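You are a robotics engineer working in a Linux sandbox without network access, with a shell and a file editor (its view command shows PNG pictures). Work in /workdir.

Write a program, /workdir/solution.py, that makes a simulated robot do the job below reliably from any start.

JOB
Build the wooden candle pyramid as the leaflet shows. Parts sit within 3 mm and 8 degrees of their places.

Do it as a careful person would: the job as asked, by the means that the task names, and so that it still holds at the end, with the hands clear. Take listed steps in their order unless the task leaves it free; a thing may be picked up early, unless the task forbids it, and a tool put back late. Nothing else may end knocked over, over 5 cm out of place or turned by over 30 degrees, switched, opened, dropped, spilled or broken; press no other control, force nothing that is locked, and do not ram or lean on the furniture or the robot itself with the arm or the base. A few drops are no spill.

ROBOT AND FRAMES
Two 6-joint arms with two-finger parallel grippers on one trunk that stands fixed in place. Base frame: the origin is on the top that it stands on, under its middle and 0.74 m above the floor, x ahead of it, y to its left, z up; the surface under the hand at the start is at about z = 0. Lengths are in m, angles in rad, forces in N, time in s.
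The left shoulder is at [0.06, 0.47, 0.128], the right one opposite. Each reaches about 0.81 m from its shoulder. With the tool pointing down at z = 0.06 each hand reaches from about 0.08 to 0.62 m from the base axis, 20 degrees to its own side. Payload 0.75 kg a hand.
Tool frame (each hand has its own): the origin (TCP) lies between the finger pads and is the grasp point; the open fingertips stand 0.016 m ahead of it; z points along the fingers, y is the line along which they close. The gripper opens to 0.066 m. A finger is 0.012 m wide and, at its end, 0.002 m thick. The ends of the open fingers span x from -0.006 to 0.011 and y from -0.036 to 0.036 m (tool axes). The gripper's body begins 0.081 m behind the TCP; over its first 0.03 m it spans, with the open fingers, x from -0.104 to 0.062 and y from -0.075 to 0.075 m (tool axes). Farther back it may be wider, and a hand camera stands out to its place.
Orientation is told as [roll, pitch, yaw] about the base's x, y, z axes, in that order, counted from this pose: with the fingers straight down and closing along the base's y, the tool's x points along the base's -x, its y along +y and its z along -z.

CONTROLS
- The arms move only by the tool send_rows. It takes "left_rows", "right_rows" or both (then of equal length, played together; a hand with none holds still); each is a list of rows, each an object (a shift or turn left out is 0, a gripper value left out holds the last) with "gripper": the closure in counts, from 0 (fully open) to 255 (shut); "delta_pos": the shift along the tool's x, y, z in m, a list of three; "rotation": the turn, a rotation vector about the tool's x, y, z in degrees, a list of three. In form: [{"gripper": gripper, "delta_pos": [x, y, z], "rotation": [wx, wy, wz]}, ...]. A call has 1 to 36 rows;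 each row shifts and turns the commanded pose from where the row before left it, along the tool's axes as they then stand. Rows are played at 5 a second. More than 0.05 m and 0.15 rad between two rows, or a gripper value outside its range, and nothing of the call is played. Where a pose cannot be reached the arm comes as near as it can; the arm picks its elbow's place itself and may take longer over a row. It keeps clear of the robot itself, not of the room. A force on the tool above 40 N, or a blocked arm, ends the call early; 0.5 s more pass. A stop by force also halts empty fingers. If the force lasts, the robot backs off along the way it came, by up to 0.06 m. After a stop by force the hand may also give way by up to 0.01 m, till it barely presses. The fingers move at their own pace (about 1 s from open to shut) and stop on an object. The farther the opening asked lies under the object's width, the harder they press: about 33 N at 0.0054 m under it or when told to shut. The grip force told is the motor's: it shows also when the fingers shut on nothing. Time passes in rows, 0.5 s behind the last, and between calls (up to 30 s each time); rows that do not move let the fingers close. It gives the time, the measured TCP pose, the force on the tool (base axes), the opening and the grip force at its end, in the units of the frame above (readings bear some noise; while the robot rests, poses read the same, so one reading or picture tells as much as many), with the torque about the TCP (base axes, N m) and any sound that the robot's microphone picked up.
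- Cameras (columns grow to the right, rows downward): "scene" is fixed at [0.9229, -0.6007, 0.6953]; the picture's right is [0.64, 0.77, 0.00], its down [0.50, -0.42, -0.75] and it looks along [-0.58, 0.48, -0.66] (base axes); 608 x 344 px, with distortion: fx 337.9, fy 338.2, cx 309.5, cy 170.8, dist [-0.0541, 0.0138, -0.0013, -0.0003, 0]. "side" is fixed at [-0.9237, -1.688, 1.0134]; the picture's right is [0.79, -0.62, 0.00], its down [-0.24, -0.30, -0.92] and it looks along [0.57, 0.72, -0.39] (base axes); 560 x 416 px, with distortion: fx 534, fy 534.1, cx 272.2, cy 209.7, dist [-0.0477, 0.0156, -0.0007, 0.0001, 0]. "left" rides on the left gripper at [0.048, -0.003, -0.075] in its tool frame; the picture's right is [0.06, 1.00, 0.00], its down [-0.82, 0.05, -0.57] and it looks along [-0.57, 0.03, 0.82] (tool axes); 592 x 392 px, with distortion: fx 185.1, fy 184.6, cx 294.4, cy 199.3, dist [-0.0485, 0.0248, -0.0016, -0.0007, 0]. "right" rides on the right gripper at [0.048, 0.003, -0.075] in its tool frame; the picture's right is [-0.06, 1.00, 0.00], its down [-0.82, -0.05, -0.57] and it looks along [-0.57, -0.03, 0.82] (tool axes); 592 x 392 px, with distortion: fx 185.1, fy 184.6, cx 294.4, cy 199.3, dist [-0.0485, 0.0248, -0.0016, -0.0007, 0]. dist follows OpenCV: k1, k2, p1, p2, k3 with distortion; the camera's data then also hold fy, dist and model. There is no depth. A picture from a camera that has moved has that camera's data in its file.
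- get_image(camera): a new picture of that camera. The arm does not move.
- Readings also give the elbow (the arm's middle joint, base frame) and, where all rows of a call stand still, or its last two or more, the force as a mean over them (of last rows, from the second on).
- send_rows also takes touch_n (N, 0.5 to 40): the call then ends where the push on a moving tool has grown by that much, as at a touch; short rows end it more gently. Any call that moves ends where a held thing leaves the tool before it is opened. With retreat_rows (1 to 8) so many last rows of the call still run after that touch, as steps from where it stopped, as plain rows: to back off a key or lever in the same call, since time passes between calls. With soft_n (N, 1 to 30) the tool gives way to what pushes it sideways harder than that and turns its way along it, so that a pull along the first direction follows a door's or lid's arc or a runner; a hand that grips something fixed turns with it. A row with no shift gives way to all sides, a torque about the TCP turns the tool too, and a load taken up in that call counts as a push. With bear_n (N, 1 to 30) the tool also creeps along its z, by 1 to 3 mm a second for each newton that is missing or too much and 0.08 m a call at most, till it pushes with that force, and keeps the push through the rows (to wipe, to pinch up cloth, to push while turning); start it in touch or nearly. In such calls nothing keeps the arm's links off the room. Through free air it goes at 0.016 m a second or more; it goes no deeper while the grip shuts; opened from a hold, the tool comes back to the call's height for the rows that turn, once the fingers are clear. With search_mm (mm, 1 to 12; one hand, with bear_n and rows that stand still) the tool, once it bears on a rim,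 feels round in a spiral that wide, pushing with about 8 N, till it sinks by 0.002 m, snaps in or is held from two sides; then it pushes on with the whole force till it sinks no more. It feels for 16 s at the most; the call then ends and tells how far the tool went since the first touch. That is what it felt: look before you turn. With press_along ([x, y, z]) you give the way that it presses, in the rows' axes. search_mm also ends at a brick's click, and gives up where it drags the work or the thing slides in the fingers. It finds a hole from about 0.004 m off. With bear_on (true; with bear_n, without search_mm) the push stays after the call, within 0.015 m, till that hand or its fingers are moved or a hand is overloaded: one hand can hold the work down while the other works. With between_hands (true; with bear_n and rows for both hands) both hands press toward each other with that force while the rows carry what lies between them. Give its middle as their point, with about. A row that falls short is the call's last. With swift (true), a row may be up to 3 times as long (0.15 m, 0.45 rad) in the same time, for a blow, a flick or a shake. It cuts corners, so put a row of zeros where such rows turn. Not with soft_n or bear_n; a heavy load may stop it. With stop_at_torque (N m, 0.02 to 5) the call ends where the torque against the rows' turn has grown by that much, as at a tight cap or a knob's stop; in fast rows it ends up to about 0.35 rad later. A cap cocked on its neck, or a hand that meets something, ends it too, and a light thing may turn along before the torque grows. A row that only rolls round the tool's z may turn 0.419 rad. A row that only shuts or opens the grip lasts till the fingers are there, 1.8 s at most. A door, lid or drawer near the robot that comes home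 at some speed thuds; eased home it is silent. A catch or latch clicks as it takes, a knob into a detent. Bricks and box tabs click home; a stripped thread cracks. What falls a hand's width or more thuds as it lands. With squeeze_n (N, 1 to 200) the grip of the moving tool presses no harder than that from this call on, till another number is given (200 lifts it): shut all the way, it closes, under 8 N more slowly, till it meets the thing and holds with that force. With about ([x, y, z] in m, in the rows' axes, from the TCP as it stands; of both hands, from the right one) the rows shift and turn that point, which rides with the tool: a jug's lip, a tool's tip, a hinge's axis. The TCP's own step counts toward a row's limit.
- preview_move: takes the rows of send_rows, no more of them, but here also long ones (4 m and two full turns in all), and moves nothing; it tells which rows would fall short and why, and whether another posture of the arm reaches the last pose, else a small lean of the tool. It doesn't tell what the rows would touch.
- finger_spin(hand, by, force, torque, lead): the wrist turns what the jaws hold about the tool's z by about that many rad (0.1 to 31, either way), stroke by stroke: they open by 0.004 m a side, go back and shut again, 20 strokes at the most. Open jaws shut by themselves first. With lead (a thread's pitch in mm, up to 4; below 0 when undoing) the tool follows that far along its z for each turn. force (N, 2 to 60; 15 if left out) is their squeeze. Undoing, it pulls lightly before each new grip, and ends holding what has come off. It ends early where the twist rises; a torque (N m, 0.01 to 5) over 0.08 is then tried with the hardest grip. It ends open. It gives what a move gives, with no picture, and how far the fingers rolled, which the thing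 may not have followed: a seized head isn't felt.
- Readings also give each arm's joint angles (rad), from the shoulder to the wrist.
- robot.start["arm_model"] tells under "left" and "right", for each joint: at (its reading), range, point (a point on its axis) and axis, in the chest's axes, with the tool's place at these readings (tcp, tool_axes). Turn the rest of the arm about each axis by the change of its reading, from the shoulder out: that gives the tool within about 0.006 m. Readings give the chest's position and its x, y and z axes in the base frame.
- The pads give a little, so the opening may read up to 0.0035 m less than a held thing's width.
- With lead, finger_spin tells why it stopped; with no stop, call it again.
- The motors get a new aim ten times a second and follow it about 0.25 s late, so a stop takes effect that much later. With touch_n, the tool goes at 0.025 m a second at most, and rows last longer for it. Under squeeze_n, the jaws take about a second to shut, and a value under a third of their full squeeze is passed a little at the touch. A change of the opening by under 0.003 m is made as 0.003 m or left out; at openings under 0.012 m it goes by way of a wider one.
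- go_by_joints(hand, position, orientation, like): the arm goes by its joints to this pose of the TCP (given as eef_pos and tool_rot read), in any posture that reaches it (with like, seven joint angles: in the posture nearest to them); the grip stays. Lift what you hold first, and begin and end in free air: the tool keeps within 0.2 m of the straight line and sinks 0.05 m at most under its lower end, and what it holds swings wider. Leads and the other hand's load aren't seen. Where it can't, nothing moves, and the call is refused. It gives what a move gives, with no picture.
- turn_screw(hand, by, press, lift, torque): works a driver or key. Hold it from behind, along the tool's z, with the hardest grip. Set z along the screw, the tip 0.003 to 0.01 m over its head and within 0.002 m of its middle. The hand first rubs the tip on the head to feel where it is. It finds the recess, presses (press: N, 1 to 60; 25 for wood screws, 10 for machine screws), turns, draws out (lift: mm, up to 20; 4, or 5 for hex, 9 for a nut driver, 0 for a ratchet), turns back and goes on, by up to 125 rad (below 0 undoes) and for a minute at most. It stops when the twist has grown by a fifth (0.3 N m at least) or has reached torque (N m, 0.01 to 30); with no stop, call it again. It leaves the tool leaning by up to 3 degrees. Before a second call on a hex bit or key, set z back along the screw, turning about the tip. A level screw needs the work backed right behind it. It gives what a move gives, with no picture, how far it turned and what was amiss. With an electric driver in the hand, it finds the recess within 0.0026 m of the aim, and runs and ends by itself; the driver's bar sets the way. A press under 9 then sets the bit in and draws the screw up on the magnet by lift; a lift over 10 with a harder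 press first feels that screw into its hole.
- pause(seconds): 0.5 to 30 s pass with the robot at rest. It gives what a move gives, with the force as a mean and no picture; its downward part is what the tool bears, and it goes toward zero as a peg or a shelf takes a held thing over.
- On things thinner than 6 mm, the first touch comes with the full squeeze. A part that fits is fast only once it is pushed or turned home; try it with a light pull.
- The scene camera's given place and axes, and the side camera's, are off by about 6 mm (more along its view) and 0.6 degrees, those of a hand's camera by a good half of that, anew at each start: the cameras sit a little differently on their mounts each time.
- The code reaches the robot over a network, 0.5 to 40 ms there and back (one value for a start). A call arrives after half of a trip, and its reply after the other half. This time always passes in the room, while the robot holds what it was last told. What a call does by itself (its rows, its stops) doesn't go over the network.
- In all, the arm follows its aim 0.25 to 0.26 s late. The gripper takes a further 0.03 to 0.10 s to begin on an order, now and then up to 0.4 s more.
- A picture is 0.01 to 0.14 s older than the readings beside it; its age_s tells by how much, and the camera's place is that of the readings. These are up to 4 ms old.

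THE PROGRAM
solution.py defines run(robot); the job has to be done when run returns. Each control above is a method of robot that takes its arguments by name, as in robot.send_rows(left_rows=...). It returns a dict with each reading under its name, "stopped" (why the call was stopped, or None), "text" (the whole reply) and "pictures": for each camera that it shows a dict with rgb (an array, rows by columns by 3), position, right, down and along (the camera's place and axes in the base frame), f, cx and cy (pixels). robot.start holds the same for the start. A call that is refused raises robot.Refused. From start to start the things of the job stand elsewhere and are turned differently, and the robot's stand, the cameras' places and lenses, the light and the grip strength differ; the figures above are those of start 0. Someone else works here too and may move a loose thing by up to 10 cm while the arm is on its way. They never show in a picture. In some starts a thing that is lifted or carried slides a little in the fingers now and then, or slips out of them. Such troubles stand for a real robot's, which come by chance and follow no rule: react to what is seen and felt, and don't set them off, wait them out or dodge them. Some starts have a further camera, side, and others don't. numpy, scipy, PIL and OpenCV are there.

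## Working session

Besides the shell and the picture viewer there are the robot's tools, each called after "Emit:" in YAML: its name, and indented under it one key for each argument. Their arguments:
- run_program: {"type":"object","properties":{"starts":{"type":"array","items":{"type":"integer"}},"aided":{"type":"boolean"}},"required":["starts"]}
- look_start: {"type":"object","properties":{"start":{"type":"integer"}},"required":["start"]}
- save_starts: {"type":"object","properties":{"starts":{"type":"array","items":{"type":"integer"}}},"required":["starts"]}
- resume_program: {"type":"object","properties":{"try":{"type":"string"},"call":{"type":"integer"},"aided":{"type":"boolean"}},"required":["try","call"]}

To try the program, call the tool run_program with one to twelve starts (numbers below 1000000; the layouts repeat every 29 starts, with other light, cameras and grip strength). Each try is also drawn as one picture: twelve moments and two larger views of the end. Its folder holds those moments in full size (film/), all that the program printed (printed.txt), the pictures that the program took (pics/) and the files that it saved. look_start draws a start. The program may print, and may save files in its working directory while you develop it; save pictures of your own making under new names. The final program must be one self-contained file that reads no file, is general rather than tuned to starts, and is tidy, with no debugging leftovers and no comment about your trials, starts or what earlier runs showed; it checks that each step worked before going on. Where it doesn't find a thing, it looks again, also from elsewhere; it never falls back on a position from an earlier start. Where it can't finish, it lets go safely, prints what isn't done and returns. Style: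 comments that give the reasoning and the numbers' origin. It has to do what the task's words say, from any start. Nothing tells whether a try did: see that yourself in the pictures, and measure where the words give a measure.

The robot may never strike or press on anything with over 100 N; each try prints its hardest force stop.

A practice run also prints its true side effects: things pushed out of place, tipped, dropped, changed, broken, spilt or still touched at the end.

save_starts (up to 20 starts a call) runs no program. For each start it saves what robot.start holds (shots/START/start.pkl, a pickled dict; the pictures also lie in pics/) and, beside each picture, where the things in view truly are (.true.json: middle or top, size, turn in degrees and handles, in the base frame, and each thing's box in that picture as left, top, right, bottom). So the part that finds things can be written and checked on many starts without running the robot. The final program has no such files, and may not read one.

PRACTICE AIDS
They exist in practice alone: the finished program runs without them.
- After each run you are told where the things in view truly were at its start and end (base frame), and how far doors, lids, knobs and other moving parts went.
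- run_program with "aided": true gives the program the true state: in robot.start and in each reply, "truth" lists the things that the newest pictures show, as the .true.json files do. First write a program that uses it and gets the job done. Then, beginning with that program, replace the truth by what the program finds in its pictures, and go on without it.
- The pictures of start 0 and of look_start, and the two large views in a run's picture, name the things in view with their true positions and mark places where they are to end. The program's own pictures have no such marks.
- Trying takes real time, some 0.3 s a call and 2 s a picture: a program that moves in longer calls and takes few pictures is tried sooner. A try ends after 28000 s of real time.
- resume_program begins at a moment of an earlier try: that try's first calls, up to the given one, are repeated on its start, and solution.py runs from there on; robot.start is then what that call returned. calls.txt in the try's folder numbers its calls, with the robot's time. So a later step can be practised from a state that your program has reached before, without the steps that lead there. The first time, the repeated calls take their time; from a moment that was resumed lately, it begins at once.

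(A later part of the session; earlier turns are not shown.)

```bash
cd /workdir && cat src/40_space.py src/45_calibrate.py src/46_find.py
```

```text
# ---------------------------------------------------------------------------- keeping clear

def spheres():
    """Spheres (centre, radius) on one finger and on the rest of the hand, finest at the fingertip."""
    finger = FINGERS[1][1].surface
    tip = finger[:, 2] > -12 * MM
    fine, coarse, palm = thinned(finger[tip], 4.5 * MM), thinned(finger[~tip], 13 * MM), thinned(PALM.surface, 26 * MM)
    return (np.vstack([np.c_[fine, np.zeros(len(fine))], np.c_[coarse, np.full(len(coarse), 2 * MM)]]),
            np.c_[palm, np.full(len(palm), 6 * MM)])


FINGER_SPHERES, PALM_SPHERES = spheres()
AMPLE = 30 * MM  # clearances are not told apart beyond this


def hand_spheres(gap):
    finger = FINGER_SPHERES + [0, gap / 2, 0, 0]
    return np.vstack([finger, finger * [1, -1, 1, 1], PALM_SPHERES])


def ease(Q):
    """A cost for postures: it grows toward the joints' limits and is infinite out of reach."""
    margin = np.minimum(Q - LOWEST, HIGHEST - Q)
    return np.nan_to_num((0.1 / (margin + 0.1)).sum(-1) + 0.1 * np.abs(Q[..., 3]) + 0.05 * np.abs(Q[..., 5]), nan=np.inf)


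def least_distance(points, radii, solids, table=True):
    """For each set of spheres (first axis), how near it comes to the solids or the table."""
    best = np.minimum((points[..., 2] - radii).min(1), AMPLE) if table else np.full(len(points), AMPLE)
    low, high = points.min(1) - radii.max() - AMPLE, points.max(1) + radii.max() + AMPLE
    for shape, T in solids:
        box = apply(T, shape.corners)
        sets = np.flatnonzero(((low < box.max(0)) & (high > box.min(0))).all(1) & (best > 0))
        if len(sets):
            P = apply(inv(T), points[sets].reshape(-1, 3)).reshape(len(sets), -1, 3)
            beyond = np.maximum(shape.corners[0] - P, P - shape.corners[-1]).max(2) - radii
            i, j = np.nonzero(beyond < best[sets, None])
            np.minimum.at(best, sets[i], np.maximum(shape.distance(P[i, j]), beyond[i, j] + radii[j]) - radii[j])
    return best


class Field:
    """A distance function as a table over a box (its lowest and highest corner), AMPLE beyond."""

    CELL = 2 * MM

    def __init__(self, distance, low, high):
        self.low = low - AMPLE - self.CELL
        grid = np.stack(np.meshgrid(*map(np.arange, self.low, high + AMPLE + 2 * self.CELL, [self.CELL] * 3), indexing="ij"), -1)
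        self.table = distance(grid.reshape(-1, 3)).reshape(grid.shape[:3]).astype(np.float32)

    def __call__(self, P):
        cell = np.clip(((P - self.low) / self.CELL + 0.5).astype(np.int32), 0, np.array(self.table.shape) - 1)
        return self.table[cell[..., 0], cell[..., 1], cell[..., 2]]


PALM_FIELD = Field(PALM.distance, *PALM.corners[[0, -1]])
SHANK_FIELD = Field(lambda P: np.maximum(FINGERS[1][1].distance(P), P[:, 2] + 12 * MM), *FINGERS[1][1].corners[[0, -1]])
SLIM = {SHAPES[kind]: thinned(SHAPES[kind].skin, 7 * MM) for kind in FALLEN}


def slim_distance(H, gap, solids):
    """The parts are slim enough to pass between the spheres, so their points are measured against the hand too."""
    best, middle = np.full(len(H), AMPLE), (H @ shift(z=-0.11))[:, :3, 3]
    for shape, T in solids:
        if shape in SLIM:
            near = np.flatnonzero(np.linalg.norm(middle - apply(T, shape.middle), axis=1) < 0.135 + AMPLE + shape.radius)
            if len(near):
                P = apply(inv(H[near]) @ T, SLIM[shape])
                best[near] = np.minimum(best[near], PALM_FIELD(P).min(1) - MM)
                P[..., 1] = np.abs(P[..., 1]) - gap / 2
                best[near] = np.minimum(best[near], SHANK_FIELD(P).min(1) - MM)
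    return best


class Space:
    """The two arms among the things on the table."""

    def __init__(self, robot):
        self.robot = robot
        self.arms = [Arm(robot, "left"), Arm(robot, "right")]
        self.arms[1].other, self.arms[0].other = self.arms
        self.bodies = []
        self.unseen = []  # solids that stand for whatever has not been looked at yet

    def solids(self, arm, skip=()):
        """What is in the arm's way; skip may name bodies and the other arm."""
        other = arm.other
        return (FIXTURES + self.unseen + ([] if other in skip else other.solids())
                + [(b.shape, b.place) for b in self.bodies if b.holder is not arm and b not in skip and b.holder not in skip])

    @staticmethod
    def room(H, gap, solids, table=True):
        """Clearance of a hand at work, where the fingertips need only a third of what the rest needs."""
        shape = hand_spheres(gap)
        tips = shape[:, 3] == 0
        return np.min([3 * least_distance(apply(H, shape[tips, :3]), shape[tips, 3], solids, table),
                       least_distance(apply(H, shape[~tips, :3]), shape[~tips, 3], solids, table), slim_distance(H, gap, solids)], 0)

    def clearance(self, arm, Q, gap=None, skip=(), load=True):
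        """How near the arm, at each of the joint vectors Q, comes to anything; with load, what it holds counts."""
        gap = arm.gap if gap is None else gap
        shape, H, solids = hand_spheres(gap), arm.hand(Q), self.solids(arm, skip)
        if load and arm.held:
            skin = apply(arm.held.own, SLIM[arm.held.shape])
            shape = np.vstack([shape, np.c_[skin, np.zeros(len(skin))]])
        elbow, wrist, _ = (T[:, None, :3, 3] for T in arm.frames(Q + arm.zeros))
        share = np.linspace(0, 1, 9)[:, None]
        links = np.hstack([elbow + share * (wrist - elbow), elbow + share[1:4] * (arm.shoulder - elbow)])
        return np.minimum(slim_distance(H, gap, solids), least_distance(
            np.hstack([apply(H, shape[:, :3]), links]), np.r_[shape[:, 3], np.full(links.shape[1], 0.04)], solids))

    def route(self, arm, goal, gap=None, margin=15 * MM):
        """Joint stops from where the arm is to the goal, or None. The margin allows for the arm's lag; it
        shrinks toward ends that lie closer to something themselves."""
        start = arm.q
        ends = arm.hand(np.array([start, goal]))[:, :3, 3]
        room = 0.7 * self.clearance(arm, np.array([start, goal]), gap) - 0.5 * MM

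        def length(a, b):
            T = arm.tool(np.linspace(a, b, 5))
            steps = change(T[:-1], T[1:])
            return np.linalg.norm(steps[:, :3], axis=1).sum() + 0.12 * np.linalg.norm(steps[:, 3:], axis=1).sum()

        def free(a, b):
            Q = np.linspace(a, b, 2 + int(length(a, b) / 0.012))
            away = np.linalg.norm(arm.hand(Q)[:, None, :3, 3] - ends, axis=2)
            need = np.minimum((room + 0.2 * away).min(1), margin)
            return all((self.clearance(arm, Q[k::4], gap) > need[k::4]).all() for k in (2, 0, 1, 3) if len(Q[k::4]))

        def exits(q):
            """The joints themselves and those reached from them by rising or drawing back, nearest first."""
            H, found = arm.hand(q), [q]
            for far in (0.05, 0.1, 0.16, 0.24):
                inward = unit((arm.shoulder - H[:3, 3]) * [1, 1, 0])
                ways = np.array([UP, -H[:3, 2], unit(UP + inward), inward, *unit(UP + RANDOM.normal(size=(2, 3)))])
                found += [p for p in arm.joints(pose(far * ways) @ H) if np.isfinite(p).all() and free(q, p)]
            return found

        if free(start, goal):
            return [goal]
        outs, ins = exits(start), exits(goal)
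        pairs = sorted(((a, b) for a in outs for b in ins), key=lambda p: length(start, p[0]) + length(*p) + length(p[1], goal))
        ways = [[a, b] for a, b in pairs[1:25]]
        for a, b in pairs[:60:2]:  # by way of a folded posture, high above everything
            middle = (a + b) / 2
            middle[1:3] = RANDOM.uniform([-0.9, 0.9], [-0.1, 1.7])
            ways.append([a, middle, b])
        for way in ways + [[a, np.r_[a[0], -0.8, 1.4, a[3:]], np.r_[b[0], -0.8, 1.4, b[3:]], b] for a, b in pairs[::5]]:
            if all(free(a, b) for a, b in zip(way, way[1:])):
                return [q for q in way if q is not start and q is not goal] + [goal]
        return None

    def travel(self, arm, goal, gap=None):
        """Go to these joints, opening or closing empty fingers to `gap` on the way. False if no way is free."""
        routes = (self.route(arm, goal, None if gap is None else max(gap, arm.gap), margin * MM) for margin in (15, 15, 9))
        stops = next(filter(None, routes), None) if np.isfinite(goal).all() else None
        if stops is None:
            return False
        arm.swing(stops, grip=None if gap is None else counts(gap))
        return True

    def look(self, arm):
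        picture = self.robot.get_image(camera=arm.side)["pictures"][arm.side]
        return View(arm, arm.q, self.bodies, picture)
# ---------------------------------------------------------------------------- calibration

def find_fingers(view):
    """Place a camera on its hand from the open fingers in its picture."""
    arm, tips = view.arm, Body("tips", None)
    tips.holder, tips.own = arm, np.eye(4)
    view.near_screens = []
    loose = spread(arm.eye, 4, 0.4)  # the task's error of a hand's camera
    search([view], tips, loose)
    fit([view], {tips: (np.eye(4), loose)})
    arm.eye = inv(tips.own) @ arm.eye
    arm.calibrate(arm.errors)


class Calibration:
    """Learns both arms' errors from pictures of the base, whose place on the table is learnt with them."""

    # Deviations of an arm's errors, set to give the 2 to 6 degrees and some millimetres that the task tells.
    ARM = np.r_[[0.03] * 6, [0.005] * 3, [0.005] * 3, [0.002] * 3, [0.002] * 3]

    def __init__(self, arms, base):
        self.arms, self.base, self.origin = arms, base, base.own
        self.sizes = np.r_[self.ARM, self.ARM, 0.05, 0.05, 0.5]
        self.x, self.cover = np.zeros(len(self.sizes)), np.eye(len(self.sizes))
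        self.sights = []

    def adopt(self, x):
        errors = x * self.sizes
        for k, arm in enumerate(self.arms):
            arm.calibrate(errors[18 * k:18 * k + 18])
        self.base.own = self.origin @ shift(*errors[36:38]) @ turn(2, errors[38])

    def slopes(self, measure):
        """A measure's value and its slopes by each unknown."""
        values = []
        for nudge in np.vstack([1e-4 * np.eye(len(self.x)), 0 * self.x]):
            self.adopt(self.x + nudge)
            values.append(measure())
        return values[-1], (np.array(values[:-1]) - values[-1]).T / 1e-4

    def misses(self):
        blocks = []
        for arm in self.arms:
            mine = [s for s in self.sights if s[0].arm is arm]
            if mine:
                views, seen, root = zip(*mine)
                miss = change(self.base.own @ np.array(seen), arm.camera(np.array([v.q for v in views])))
                blocks.append(np.einsum("kij,kj->ki", np.array(root), miss))
        return np.vstack(blocks).ravel()

    def solve(self):
        for _ in range(3):
            miss, J = self.slopes(self.misses)
            trust = np.repeat(1 / (1 + (miss.reshape(-1, 6) ** 2).mean(1) / 4), 6)  # a false fit must not drag the rest
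            self.cover = np.linalg.inv(J.T @ (J * trust[:, None]) + np.eye(len(self.x)))
            self.x = self.x - self.cover @ (J.T @ (trust * miss) + self.x)
        self.adopt(self.x)

    def add(self, view):
        """Find the base in this view, within what is still unknown, and learn from it."""
        arm, probe = view.arm, Body("base", self.base.own)
        view.C = arm.camera(view.q)
        _, J = self.slopes(lambda: change(probe.own, view.C @ inv(arm.camera(view.q)) @ self.base.own))
        doubt = np.linalg.cholesky(J @ self.cover @ J.T + np.diag([1e-6] * 3 + [3e-5] * 3))
        turned = np.linalg.norm(doubt[5]) > 0.2
        search([view], probe, doubt * ([[1]] * 5 + [[0.3 if turned else 1]]),
               [probe.own @ turn(2, k * 15 * DEG) for k in (range(-4, 4) if turned else (0, 0))])
        view.C = view.expected = self.base.own @ inv(probe.own) @ view.C
        usual, view.spread = view.spread, spread(shift(z=0.25), 10, 4)
        share, count = fit([view], {self.base: spread(np.eye(4), 0.001, 0.001)})[self.base]
        view.spread = usual
        if share < 0.35 or count < 80:
            return False
        # Edge errors run alike along an outline, and the arm's model itself is good to 0.3 mm and 1.5 mrad.
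        doubt = np.linalg.inv(view.firmness / 3 + np.eye(6)) + np.diag([0.3 * MM] * 3 + [0.0012] * 3) ** 2
        self.sights.append((view, inv(self.base.own) @ view.C, np.linalg.cholesky(np.linalg.inv(doubt)).T))
        self.solve()
        return True
# ---------------------------------------------------------------------------- finding things

class Map:
    """Pictures laid over one another as seen from above, on a grid over a region (x0, x1, y0, y1)."""

    CELL = 2.5 * MM

    def __init__(self, views, region):
        self.views, self.corner = views, np.array(region[::2])
        self.x, self.y = np.meshgrid(np.arange(*region[:2], self.CELL), np.arange(*region[2:], self.CELL), indexing="ij")
        self.sights = {}

    def lay(self, images, masks, z):
        """The mean of the images at height z, near and steep sights counting most."""
        if z not in self.sights:
            self.sights[z] = []
            for view in self.views:
                P = apply(inv(view.C), np.c_[self.x.ravel(), self.y.ravel(), np.full(self.x.size, z)])
                far = np.linalg.norm(P, axis=1)
                cells = np.flatnonzero((far < 0.55) & (P[:, 2] > 0.55 * far))
                uv = view.project(P[cells])
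                good = view.covers(P[cells], uv)
                u, v = np.round(uv[good]).astype(np.int32).T
                self.sights[z].append((cells[good].astype(np.int32), v * view.size[0] + u,
                                       (abs(view.C[2, 3] - z) ** 3 / far[cells[good]] ** 6).astype(np.float32)))
        total, weights = np.zeros(self.x.size, np.float32), np.full(self.x.size, 1.0, np.float32)
        for (cells, pixels, weight), image, mask in zip(self.sights[z], images, masks):
            weight = weight * mask.ravel()[pixels]
            total[cells] += weight * image.ravel()[pixels]
            weights[cells] += weight
        return (total / weights).reshape(self.x.shape)


TABLE = (-0.14, 0.74, -0.74, 0.68)  # holds the green top
PERIOD = dict(base=120, turntable=120, yoke=120, hub=60, rack=180, star=180, rail=360, vane=360, leaflet=360)  # symmetries, degrees


def resting(kind, up, raised=0.0):
    """The pose in which a part lies on the table with this direction of its own pointing up."""
    R = Rotation.align_vectors([UP], [unit(np.array(up, float))])[0].as_matrix()
    middle = R @ SHAPES[kind].middle * (kind == "vane" or up[2] < 1)
    return pose((-middle[0], -middle[1], raised - (SHAPES[kind].surface @ R[2]).min()), R)


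def rests(kind, fallen=False):
    """How a part may be found. Vanes lie on either side, stand in or across the rail, or lean on it."""
    if kind == "vane":
        usual = [resting(kind, up) for up in ((0.16, -0.98, 0.09), (0.18, 0.98, 0), (0.35, 0, 0.94), (-0.2, 0, 0.98))]
        usual.append(resting(kind, UP, 8 * MM))
    else:
        usual = [np.eye(4)]
    return usual + [resting(kind, up) for up in FALLEN.get(kind, ()) if fallen]


def stencil(points):
    """Per layer of 10 mm, the weights that compare a footprint with the 5 mm around it."""
    points = points[points[:, 2] < 55 * MM]
    half = int(np.abs(points[:, :2]).max() / Map.CELL) + 5
    layer = np.zeros((2 * half + 1, 2 * half + 1), np.uint8)
    i, j = np.round(points[:, :2] / Map.CELL).astype(int).T + half
    np.maximum.at(layer, (i, j), 1 + np.clip(points[:, 2] / (10 * MM), 0, 4).astype(np.uint8))
    layer = cv2.morphologyEx(layer, cv2.MORPH_CLOSE, np.ones((3, 3)))
    near, wide = (cv2.dilate(layer, cv2.getStructuringElement(cv2.MORPH_ELLIPSE, (k, k))) for k in (3, 7))
    ring = wide * (near == 0)
    return {(10 * k - 5) * MM: ((layer == k) / np.count_nonzero(layer) - 0.8 * (ring == k) / np.count_nonzero(ring)).astype(np.float32)
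            for k in np.unique(layer[layer > 0]).tolist()}


class Finder:
    """Finds things in a set of views: by colour and footprint in the map, then by their edges in the best views."""

    SURE = 1.12  # search score plus share of edges found: over 1.2 on the right thing, under 1 on others

    def __init__(self, views, region, known):
        self.views, self.map, self.known = views, Map(views, region), []
        self.masks = [view.open_to([]) for view in views]
        self.likeness = {}
        green = self.map.lay([view.likeness("table") for view in views], self.masks, 0.0) > 0.6
        cells = np.argwhere(cv2.morphologyEx(green.astype(np.uint8), cv2.MORPH_OPEN, np.ones((9, 9))))
        top = np.zeros(green.shape, np.uint8)
        if len(cells):
            cv2.fillConvexPoly(top, np.round(cv2.boxPoints(cv2.minAreaRect(cells[:, ::-1].astype(np.float32)))).astype(np.int32), 1)
        self.on_table = cv2.erode(top, np.ones((9, 9))) > 0
        for body in known:
            self.accept(body)

    def accept(self, body):
        """Count a body as explained. The rail stays in the pictures, since vanes lie on it."""
        self.known.append(body)
        if body.kind != "rail":
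            self.masks = [mask * view.open_to([body], hands=False) for mask, view in zip(self.masks, self.views)]

    def peaks(self, kind, rests, count):
        """The poses at which the part's footprint suits the map best."""
        colour, layers, shape = COLOURS[kind], {}, SHAPES[kind]
        if colour not in self.likeness:
            self.likeness[colour] = [view.likeness(colour).astype(np.float16) for view in self.views]
        step = min(15, np.degrees(8 * MM / shape.radius))
        poses = [turn(2, a * DEG) @ rest for rest in rests
                 for a in ((-4, 0, 4) if kind == "leaflet" else np.arange(0, 360 if lean(rest) > 0.05 else PERIOD.get(kind, 1), step))]
        best, which = np.full(self.map.x.shape, -1.0, np.float32), np.zeros(self.map.x.shape, int)
        for k, T in enumerate(poses):
            score = 0
            for z, weights in stencil(apply(T, shape.surface)).items():
                if z not in layers:
                    layers[z] = self.map.lay(self.likeness[colour], self.masks, z)
                score = score + cv2.filter2D(layers[z], -1, weights, borderType=cv2.BORDER_CONSTANT)
            which[score > best], best = k, np.maximum(best, score)
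        best[~self.on_table] = -1
        while count and best.max() > 0.1:
            at, count = np.unravel_index(best.argmax(), best.shape), count - 1
            yield shift(self.map.x[at], self.map.y[at]) @ poses[which[at]]
            best[np.hypot(self.map.x - self.map.x[at], self.map.y - self.map.y[at]) < max(0.02, 0.6 * shape.radius)] = -1

    def best_views(self, body, count=5):
        """The views that show most of the body, nearest first."""
        worth = []
        for view, mask in zip(self.views, self.masks):
            P = apply(view.seen(body), body.shape.skin[::1 + len(body.shape.skin) // 40])
            uv = view.project(P)
            worth.append((view.covers(P, uv) * view.sample(mask, uv[None])[0]).mean() ** 2 / np.linalg.norm(P.mean(0)))
        return [self.views[k] for k in np.argsort(worth)[::-1][:count] if worth[k] > 0.3]

    def verify(self, kind, seeds):
        """Fit a part from the best of these poses. Returns how well it suits the pictures, and the body."""
        body = Body(kind, seeds[0])
        views = self.best_views(body)
        if not views:
            return 0.0, body
        for view in views:
            view.bodies, view.C = self.known, view.expected
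        search(views, body, looseness(body, 5, 8), seeds, 300)
        score = search(views, body, looseness(body, 2, 4), count=300)[0][0]
        return score + fit(views, {body: looseness(body, 3, 5)})[body][0], body

    def seeds(self, kind, T):
        """T and the poses that have much the same footprint."""
        middle = pose(SHAPES[kind].middle)
        if kind == "vane":
            centre = T @ middle
            level = pose(centre[:3, 3] * [1, 1, 0]) @ turn(2, heading(T))
            return [T] + [level @ turn(2, way - heading(rest)) @ rest for rest in rests(kind) for way in (0, np.pi)]
        if lean(T) > 1:
            return [T, T @ middle @ turn(0, np.pi) @ inv(middle)]
        steps = {"rail": 180, "rack": 180, "base": 15, "turntable": 15, "hub": 15, "star": 30}.get(kind)
        return [T @ middle @ turn(2, a * DEG) @ inv(middle) for a in range(0, PERIOD[kind], steps)] if steps else [T]

    def find(self, kind, count=1, fallen=False):
        """Up to `count` parts of a kind that are not known yet."""
        found = []
        for T in self.peaks(kind, rests(kind, fallen), 2 * count + 6) if count else ():
            score, body = self.verify(kind, self.seeds(kind, T))
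            note('find', kind, score, body.place[:3, 3])
            skin = apply(body.own, body.shape.skin)
            if score > self.SURE and all((b.shape.distance(apply(inv(b.place), skin)) < MM).mean() < 0.25 for b in self.known):
                self.accept(body)
                found.append(body)
                if len(found) == count:
                    break
        return found


def looseness(body, mm, degrees):
    """The spread of a body on the table: one that stands can only slide and turn."""
    if body.kind == "vane" or lean(body.own) > 0.1:
        return upright_spread(body.own, mm, degrees, body.shape.middle)
    degrees = min(degrees, np.degrees(2 * mm * MM / body.shape.radius))
    return upright_spread(body.own, (mm, mm, 0.5), (0.3, 0.3, degrees if body.kind in PERIOD else 0.01))
```

```bash
cd /workdir && cat src/48_survey.py src/50_grasp.py
```

```text
# ---------------------------------------------------------------------------- the first look round

# Until the table has been seen, the hands stay above a slab that holds the tallest part (the spindle, 150 mm)
# and clear of a wedge that holds the leaflet on its stand.
UNSEEN = Shape(hulls=[prism(rectangle(-200, 800, -800, 800), 0, 160),
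                      [(x, y, z) for y in (-420, 420) for x, z in ((410, 0), (800, 0), (555, 270), (800, 270))]])
PARTS = dict(turntable=1, yoke=1, hub=1, tree=1, bell=1, vane=6, snowman=1)  # those that lie loose, easiest first


def overhead(arm, degrees, out, tilt, z=0.23):
    """Joints for a hand above the table: its bearing and distance from the shoulder and its outward tilt."""
    return arm.joints(pose(arm.shoulder * [1, 1, 0]) @ turn(2, arm.sign * degrees * DEG) @ shift(out, 0, z)
                      @ turn(1, -tilt * DEG) @ FINGERS_DOWN)


def aimed(centre, distance, elevation, count):
    """Random camera poses that show a point in the part of the picture that the fingers leave free."""
    return (pose(centre) @ turn(2, RANDOM.uniform(-np.pi, np.pi, count)) @ turn(1, (90 + RANDOM.uniform(*elevation, count)) * DEG)
            @ turn(2, RANDOM.normal(np.pi / 2, 0.5, count)) @ shift(z=-RANDOM.uniform(*distance, count))
            @ turn(0, -RANDOM.uniform(0.0, 0.45, count)))


class Survey(Space):
    """Gets to know the arms and the table."""

    base = None

    def rest(self, arm):
        """Fold the arm away, above its own side, with the base in sight if that can be."""
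        stops = [overhead(arm, degrees, 0.24, 0, 0.26) for degrees in (-20, 15, -55)]
        if self.base:
            eye = np.array([0.22, 0.42 * arm.sign, 0.37])
            x, y, z = self.base.place[:3, 3] - eye
            camera = pose(eye) @ turn(2, np.arctan2(y, x)) @ turn(1, np.arctan2(np.hypot(x, y), z) - 0.35) @ turn(2, np.pi / 2)
            stops.insert(0, arm.joints(camera @ inv(arm.eye)))
        for q in filter(lambda q: np.isfinite(q).all(), stops):
            if np.abs(q - arm.q).max() < 0.05 or self.clearance(arm, q[None])[0] > 10 * MM and self.travel(arm, q):
                arm.local = np.eye(4)
                return
        raise Trouble(f"the {arm.side} arm finds no way back")

    def tour(self, arm, stops):
        """Pictures from those of the stops that can be reached, nearest next."""
        stops = [q for q in stops if np.isfinite(q).all() and self.clearance(arm, q[None])[0] > 10 * MM]
        views = []
        while stops:
            if self.travel(arm, stops.pop(int(np.argmin([np.abs(q - arm.q).max() for q in stops])))):
                views.append(self.look(arm))
        return views

    def sweep(self, arm, offset=0):
        """Look down on the arm's side of the table, in two arcs round its foot."""
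        return self.tour(arm, [overhead(arm, degrees + offset, 0.24, -10) for degrees in (-108, -72, -36, 0, 36)]
                         + [overhead(arm, degrees + offset, 0.41, 18) for degrees in (-82, -58, -34, -10, 14)])

    def around(self, arm, centre, count):
        """Pictures of a place from postures that differ as much as they can."""
        Q = arm.joints(aimed(centre, (0.22, 0.34), (35, 88), 3000) @ inv(arm.eye))
        Q = Q[(Q[:, 4] > 0.4) & (np.abs(Q[:, 5]) < 2.2) & (np.abs(Q[:, 3]) < 1.6)][:400]
        Q = Q[self.clearance(arm, Q) > 12 * MM]
        stops = list(Q[:1])
        while 0 < len(stops) < count:
            stops.append(Q[np.min([np.linalg.norm((Q - q) * [2, 2, 2, 1, 1, 0.7], axis=1) for q in stops], 0).argmax()])
        return self.tour(arm, stops)

    def survey(self):
        self.unseen = [(UNSEEN, np.eye(4))]
        for arm in self.arms:
            find_fingers(View(arm, arm.q, [], self.robot.start["pictures"][arm.side]))
            arm.sync()
        for arm in self.arms:
            self.rest(arm)
        views = []
        for arm in self.arms:
            views += self.sweep(arm)
            self.rest(arm)
        place = next(Finder(views, TABLE, []).peaks("base", rests("base"), 1), None)
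        if place is None:
            raise Trouble("the base is not to be seen")
        self.base = Body("base", place)
        self.bodies.append(self.base)
        calibration = Calibration(self.arms, self.base)
        for arm in self.arms:
            close = self.around(arm, self.base.place[:3, 3], 8)
            if sum(calibration.add(view) for view in close) < 4:
                raise Trouble(f"the {arm.side} camera can't make out the base")
            views += close
            self.rest(arm)
        for view in views:
            view.C = view.expected = view.arm.camera(view.q)
        for offset in (12, -12, None):
            if self.take_stock(views) or offset is None:
                break
            for arm in self.arms:
                views += self.sweep(arm, offset)
                self.rest(arm)
        self.unseen = []

    def all(self, kind):
        return [body for body in self.bodies if body.kind == kind]

    def take_stock(self, views):
        """Find what is not known yet. True if nothing is missing then."""
        finder, complete = Finder(views, TABLE, self.bodies), True
        for kind, count in dict(leaflet=1, rack=1, rail=1, holder=1, **PARTS).items():
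            for body in finder.find(kind, count - len(self.all(kind))):
                self.bodies += [body] + self.contents(finder, body)
            complete &= len(self.all(kind)) == count
        return complete

    def contents(self, finder, stand):
        """The parts that stand in the rack (pillars in one row, candles in the other) or in the star's holder."""
        found = []
        if stand.kind == "rack":
            rows = [[shift(x * MM, y * MM, 8 * MM) for y in (-60, 0, 60)] for x in (30, -30)]
            red = [sum(finder.verify("candle", [stand.place @ T])[0] for T in row) for row in rows]
            found = [Body(kind, T, stand) for kind, row in zip(("pillar", "candle"), rows[::1 if red[1] > red[0] else -1]) for T in row]
        elif stand.kind == "holder":
            found = [finder.verify("star", finder.seeds("star", stand.place @ shift(z=4.3 * MM)))[1]]
            found[0].attach(parent=stand)
        for body in found:
            finder.accept(body)
        return found

    def seek(self, body):
        """Find a thing again that was moved or has fallen: round its last place first, then all over the table.
        What it stands in is sought with it."""
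        root = body.chain[-1]
        family = [b for b in self.bodies if root in b.chain]
        centre = apply(root.place, root.shape.middle) * [1, 1, 0]
        self.bodies[:] = [b for b in self.bodies if b not in family]
        try:
            arms = sorted((arm for arm in self.arms if not arm.held), key=lambda arm: np.linalg.norm(arm.shoulder - centre))
            for arm in self.arms:
                self.rest(arm)
            for arm in arms:
                arm.grip(0.066)
            top = max(b.shape.corners[:, 2].max() + (b.place[2, 3] if b.parent else 0) for b in family)
            self.unseen = [(Shape([solid((200, 0), (200, top / MM))]), pose(centre))]
            views = self.around(arms[0], centre, 6)
            region = centre[[0, 0, 1, 1]] + [-0.24, 0.24, -0.24, 0.24]
            for more in (arms[1:], arms, arms, []):
                found = Finder(views, region, self.bodies).find(root.kind, fallen=True)
                note("seek", root, len(views), [b.place[:3, 3] for b in found], [b.place[2, :3] for b in found])
                if found:
                    period = PERIOD.get(root.kind, 360) * DEG
                    turns = np.round((heading(root.own) - heading(found[0].own)) / period) * (len(family) > 1)
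                    root.own = found[0].own @ turn(2, turns * period)
                    return
                for arm in more:
                    self.rest(arm.other)
                    views += self.around(arm, centre, 5) if region is not TABLE else self.sweep(arm, RANDOM.uniform(-12, 12))
                region = TABLE
            raise Trouble(f"the {root.kind} is not to be found")
        finally:
            self.unseen = []
            self.bodies += family


# ---------------------------------------------------------------------------- choosing grasps

PAD = shift(3.5 * MM, 0, 11 * MM)  # the middle of a pad in the fingers' frame; its tip is 6.5 mm on and 10 mm wide
BEARINGS = turn(2, np.arange(0, 360, 15) * DEG)
# Round parts: their width where they are held, and heights above which the fingertips stay (mm).
ROUND = dict(turntable=(8.1, (105, 128)), tree=(23.6, (9,)), snowman=(23.2, (12,)), bell=(18.9, (20,)),
             pillar=(15.8, (66, 92)), candle=(13.4, (38, 48)), hub=(16, (39.3,)))
OPEN, LET_GO = 14 * MM, 8 * MM  # how much wider than a part the fingers are before they take it, and after


def pinches(frames, floor, tilts):
    """A part's poses in fingers that close along the frames' y, tilted by these degrees with the camera on the
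    lower side. The cost prefers 25 degrees, from where the camera sees under the part."""
    t = np.repeat(np.array(tilts) * DEG, len(frames))
    height = shift(z=floor * MM + 6.5 * MM * np.cos(t) + 5 * MM * np.abs(np.sin(t)))
    return PAD @ turn(1, t) @ inv(np.tile(frames, (len(tilts), 1, 1)) @ height @ FINGERS_DOWN), 0.012 * np.abs(t / DEG - 25)


def grasps(kind, fallen=False):
    """All grasps of a part: its poses in the fingers, its widths there, their costs, and which serve to put it in."""
    tilts, both = range(-30, 61, 10), turn(2, np.array([0, np.pi]))
    if kind in ROUND:
        width, floors = ROUND[kind]
        sets = [(*pinches(BEARINGS, floor, range(-70, 131, 10) if fallen else tilts), width, True) for floor in floors]
        if fallen:  # close to the table, only the pads' ends get at it
            sets = [(shift(z=3 * MM) @ G, *rest) for G, *rest in sets]
    elif kind == "yoke":
        arms = turn(2, np.arange(3) * 120 * DEG) @ shift(39 * MM)
        sets = [(*pinches((arms[:, None] @ both).reshape(-1, 4, 4), 1.8, tilts), 21.8, True)]
    elif kind == "star":
        sets = [(*pinches(both, 23, tilts), 6.6, True)]
    else:
        sets = [(*pinches(shift(9 * MM) @ both, 1.8, tilts), 7.7, True)]
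        blade = shift(64 * MM, 0, 8.1 * MM) @ turn(0, 28.5 * DEG) @ BEARINGS @ turn(0, np.pi / 2)
        G = PAD @ inv((blade[:, None] @ both).reshape(-1, 4, 4))
        sets.append((G, np.zeros(len(G)), 2.6, False))
    return (np.vstack([s[0] for s in sets]), np.concatenate([np.full(len(s[0]), s[2] * MM) for s in sets]),
            np.concatenate([s[1] for s in sets]), np.concatenate([np.full(len(s[0]), s[3]) for s in sets]))


class Seat:
    """Where a part goes: its possible poses on a parent, and the heights above them (mm) at which it has to
    find a hole or a pin."""

    def __init__(self, parent, poses, *mouths):
        self.parent, self.poses, self.mouths = parent, np.reshape(poses, (-1, 4, 4)), np.array(mouths) * MM
        self.depth = self.mouths[0]


class Planner(Survey):
    def costs(self, arm, H, gap, lift, solids, carried=None):
        """The cost of working at each hand pose H, infinite where it can't be done. The hand must also get
        45 mm back along its fingers, and up by `lift`, where it need not clear what it carries."""
        flat = H.reshape(-1, 4, 4)
        _, first, back = np.unique(np.round(flat[:, :3].reshape(-1, 12) + 1e-4, 3), axis=0, return_index=True, return_inverse=True)
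        flat = flat[first]
        Q = arm.joints(np.array([flat @ shift(z=-d * MM) for d in (0, 12, 26, 45)] + [shift(z=lift * s) @ flat for s in (0.5, 1)]))
        cost, room = ease(Q).max(0), np.full(len(flat), AMPLE)
        for k, joints in enumerate(Q):
            alive = np.isfinite(cost) & (room > 2 * MM)
            if alive.any():
                near = solids + ([(carried.shape, carried.place)] if carried and k < 4 else [])
                room[alive] = np.minimum(room[alive], self.room(arm.hand(joints[alive]), gap, near))
        return np.where(room > 2 * MM, cost + 6 * MM / np.maximum(room, MM), np.inf)[back.ravel()].reshape(H.shape[:-2])

    def pick_costs(self, arm, body, G, widths):
        solids, cost = self.solids(arm, (body, arm.other)), np.full(len(G), np.inf)
        for width in np.unique(widths):
            some = widths == width
            cost[some] = self.costs(arm, body.place @ inv(G[some]), width + OPEN, 40 * MM, solids, body)
        return cost

    def seat_costs(self, arm, body, seat, G, width):
        """For each grasp and each pose of the seat."""
        H = seat.parent.place @ seat.poses @ inv(G)[:, None]
        return self.costs(arm, H, width + LET_GO, seat.depth + 20 * MM, self.solids(arm, (body, arm.other)))

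    def onward(self, arm, body, seat):
        """The grasps with which this arm can put the part in: poses in the fingers, their width, their costs."""
        G, widths, cost, final = grasps(body.kind, lean(body.place) > 0.5 and not body.holder)
        cost[final] += self.seat_costs(arm, body, seat, G[final], widths[0]).min(1)
        return G, widths, np.where(final, cost, np.inf)

    def choose(self, body, seat):
        """The ways to pick a part, best first: (arm, pose in the fingers, width). Those come last with
        which it has to change hands on the way."""
        onward = {arm: self.onward(arm, body, seat) for arm in self.arms}
        picks = {arm: self.pick_costs(arm, body, *onward[arm][:2]) for arm in self.arms}
        for direct in (True, False):
            ways = [(cost, arm, G, width) for arm in self.arms
                    for G, width, cost in zip(*onward[arm][:2], picks[arm] + (onward[arm][2] if direct else 0)) if np.isfinite(cost)]
            for _, arm, G, width in sorted(ways, key=lambda way: way[0])[:3 if direct else 40]:
                if direct or self.meetings(arm, body, G, width, onward[arm.other]):
                    yield arm, G, width

    def meetings(self, giver, body, held, width, onward):
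        """Where a part, held like this, can pass to the other hand: (the giver's joints, the taker's grasp, its width)."""
        taker, (G, widths, cost) = giver.other, onward
        fit = np.flatnonzero(np.isfinite(cost))
        if not len(fit):
            return []
        # In the part's frame: the taker has to get in past the giver's fingers, and these out past the taker's.
        solids = [(shape, inv(held) @ shift(z=-back * MM) @ shift(y=s * (width + LET_GO) / 2))
                  for s, shape in FINGERS + [(0, PALM)] for back in (0, 20, 45)]
        room = np.min([self.room(inv(G[fit]) @ shift(z=-back * MM), widths[0] + OPEN, solids, False) for back in (0, 20, 45)], 0)
        cost = cost[fit] + np.where(room > 4 * MM, 12 * MM / np.maximum(room, MM), np.inf)
        fit, cost = (x[np.argsort(cost)[:min(24, np.isfinite(cost).sum())]] for x in (fit, cost))
        if not len(fit):
            return []
        n = 4000
        spot = RANDOM.uniform([0.1, -0.3, 0.1], [0.5, 0.3, 0.36], (n, 3))
        bearing = np.arctan2(*(spot - giver.shoulder).T[1::-1]) + RANDOM.normal(0, 0.6, n)
        H = pose(spot) @ turn(2, bearing) @ turn(1, -RANDOM.uniform(0, 1.3, n)) @ FINGERS_DOWN @ turn(2, RANDOM.uniform(-2.5, 2.5, n))
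        own = np.maximum(ease(giver.joints(H)), ease(giver.joints(H @ shift(z=-45 * MM))))
        H, own = H[np.isfinite(own)], own[np.isfinite(own)]
        T = (H @ held)[:, None] @ inv(G[fit])
        # A part that drops here should fall on the bare table, and not far.
        over = np.min([np.hypot(*(H[:, :2, 3] - apply(b.place, b.shape.middle[None])[0, :2]).T) - b.shape.radius
                       for b in self.bodies if b is not body and b.kind not in ("leaflet", "rail")], 0)
        total = (cost + np.maximum(ease(taker.joints(T)), ease(taker.joints(T @ shift(z=-45 * MM))))
                 + (own + 2 * H[:, 2, 3] + 8 * np.clip(0.05 - over, 0, 0.1))[:, None])
        found, solids = [], self.solids(giver, (body, taker))
        for i, k in zip(*np.unravel_index(np.argsort(total, None)[:300], total.shape)):
            if np.isfinite(total[i, k]) and len(found) < 3 and all(
                    self.room(P @ shift(z=-np.array([0, 45 * MM])), 0.04, solids).min() > 20 * MM for P in (H[i], T[i, k])):
                if least_distance(apply(H[i] @ held, body.shape.skin)[None], np.zeros(len(body.shape.skin)), solids)[0] > 25 * MM:
                    found.append((giver.joints(H[i]), G[fit[k]], widths[0]))
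        return found

    def sharpness(self, view, bodies, centre, reach):
        """How well a view would pin down each body's place (a 3 x 3 matrix), by its edges near the centre."""
        result = []
        for body, (points, _, normal, _, weight) in zip(bodies, view.edges(bodies)):
            P = apply(view.seen(body), points)
            g = normal * view.f / P[:, 2:]
            g = np.c_[g, -(g * P[:, :2]).sum(1) / P[:, 2]] @ view.C[:3, :3].T
            near = np.exp(-((apply(view.C, P) - centre) ** 2).sum(1) / reach ** 2)
            result.append(g.T @ (g * (weight * near)[:, None]) + np.eye(3) / (3 * MM) ** 2)
        return np.array(result)

    def go_and_see(self, arm, bodies, centre, reach, distance, partner=None, near=None):
        """Take the arm to where its view of the bodies adds most to the partner view's, preferring joints close
        to `near`. False if there is no such place."""
        other = arm.other
        known = self.sharpness(partner, bodies, centre, reach) if partner else 0
        Q = arm.joints(aimed(centre, distance, (12, 80), 4000) @ inv(arm.eye))
        effort = 0.1 * ease(Q) + 0.06 * np.abs(Q - (arm.q if near is None else near)).max(1)
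        some = np.flatnonzero(np.isfinite(effort))[:260]
        some = some[self.clearance(arm, Q[some]) > 16 * MM][:50]
        cost = [np.log(np.trace(np.linalg.inv(known + self.sharpness(View(arm, q, self.bodies), bodies, centre, reach)),
                                axis1=1, axis2=2).sum()) / 2 for q in Q[some]] + effort[some]
        return any(self.travel(arm, Q[k]) for k in some[np.argsort(cost)[:5]])
```

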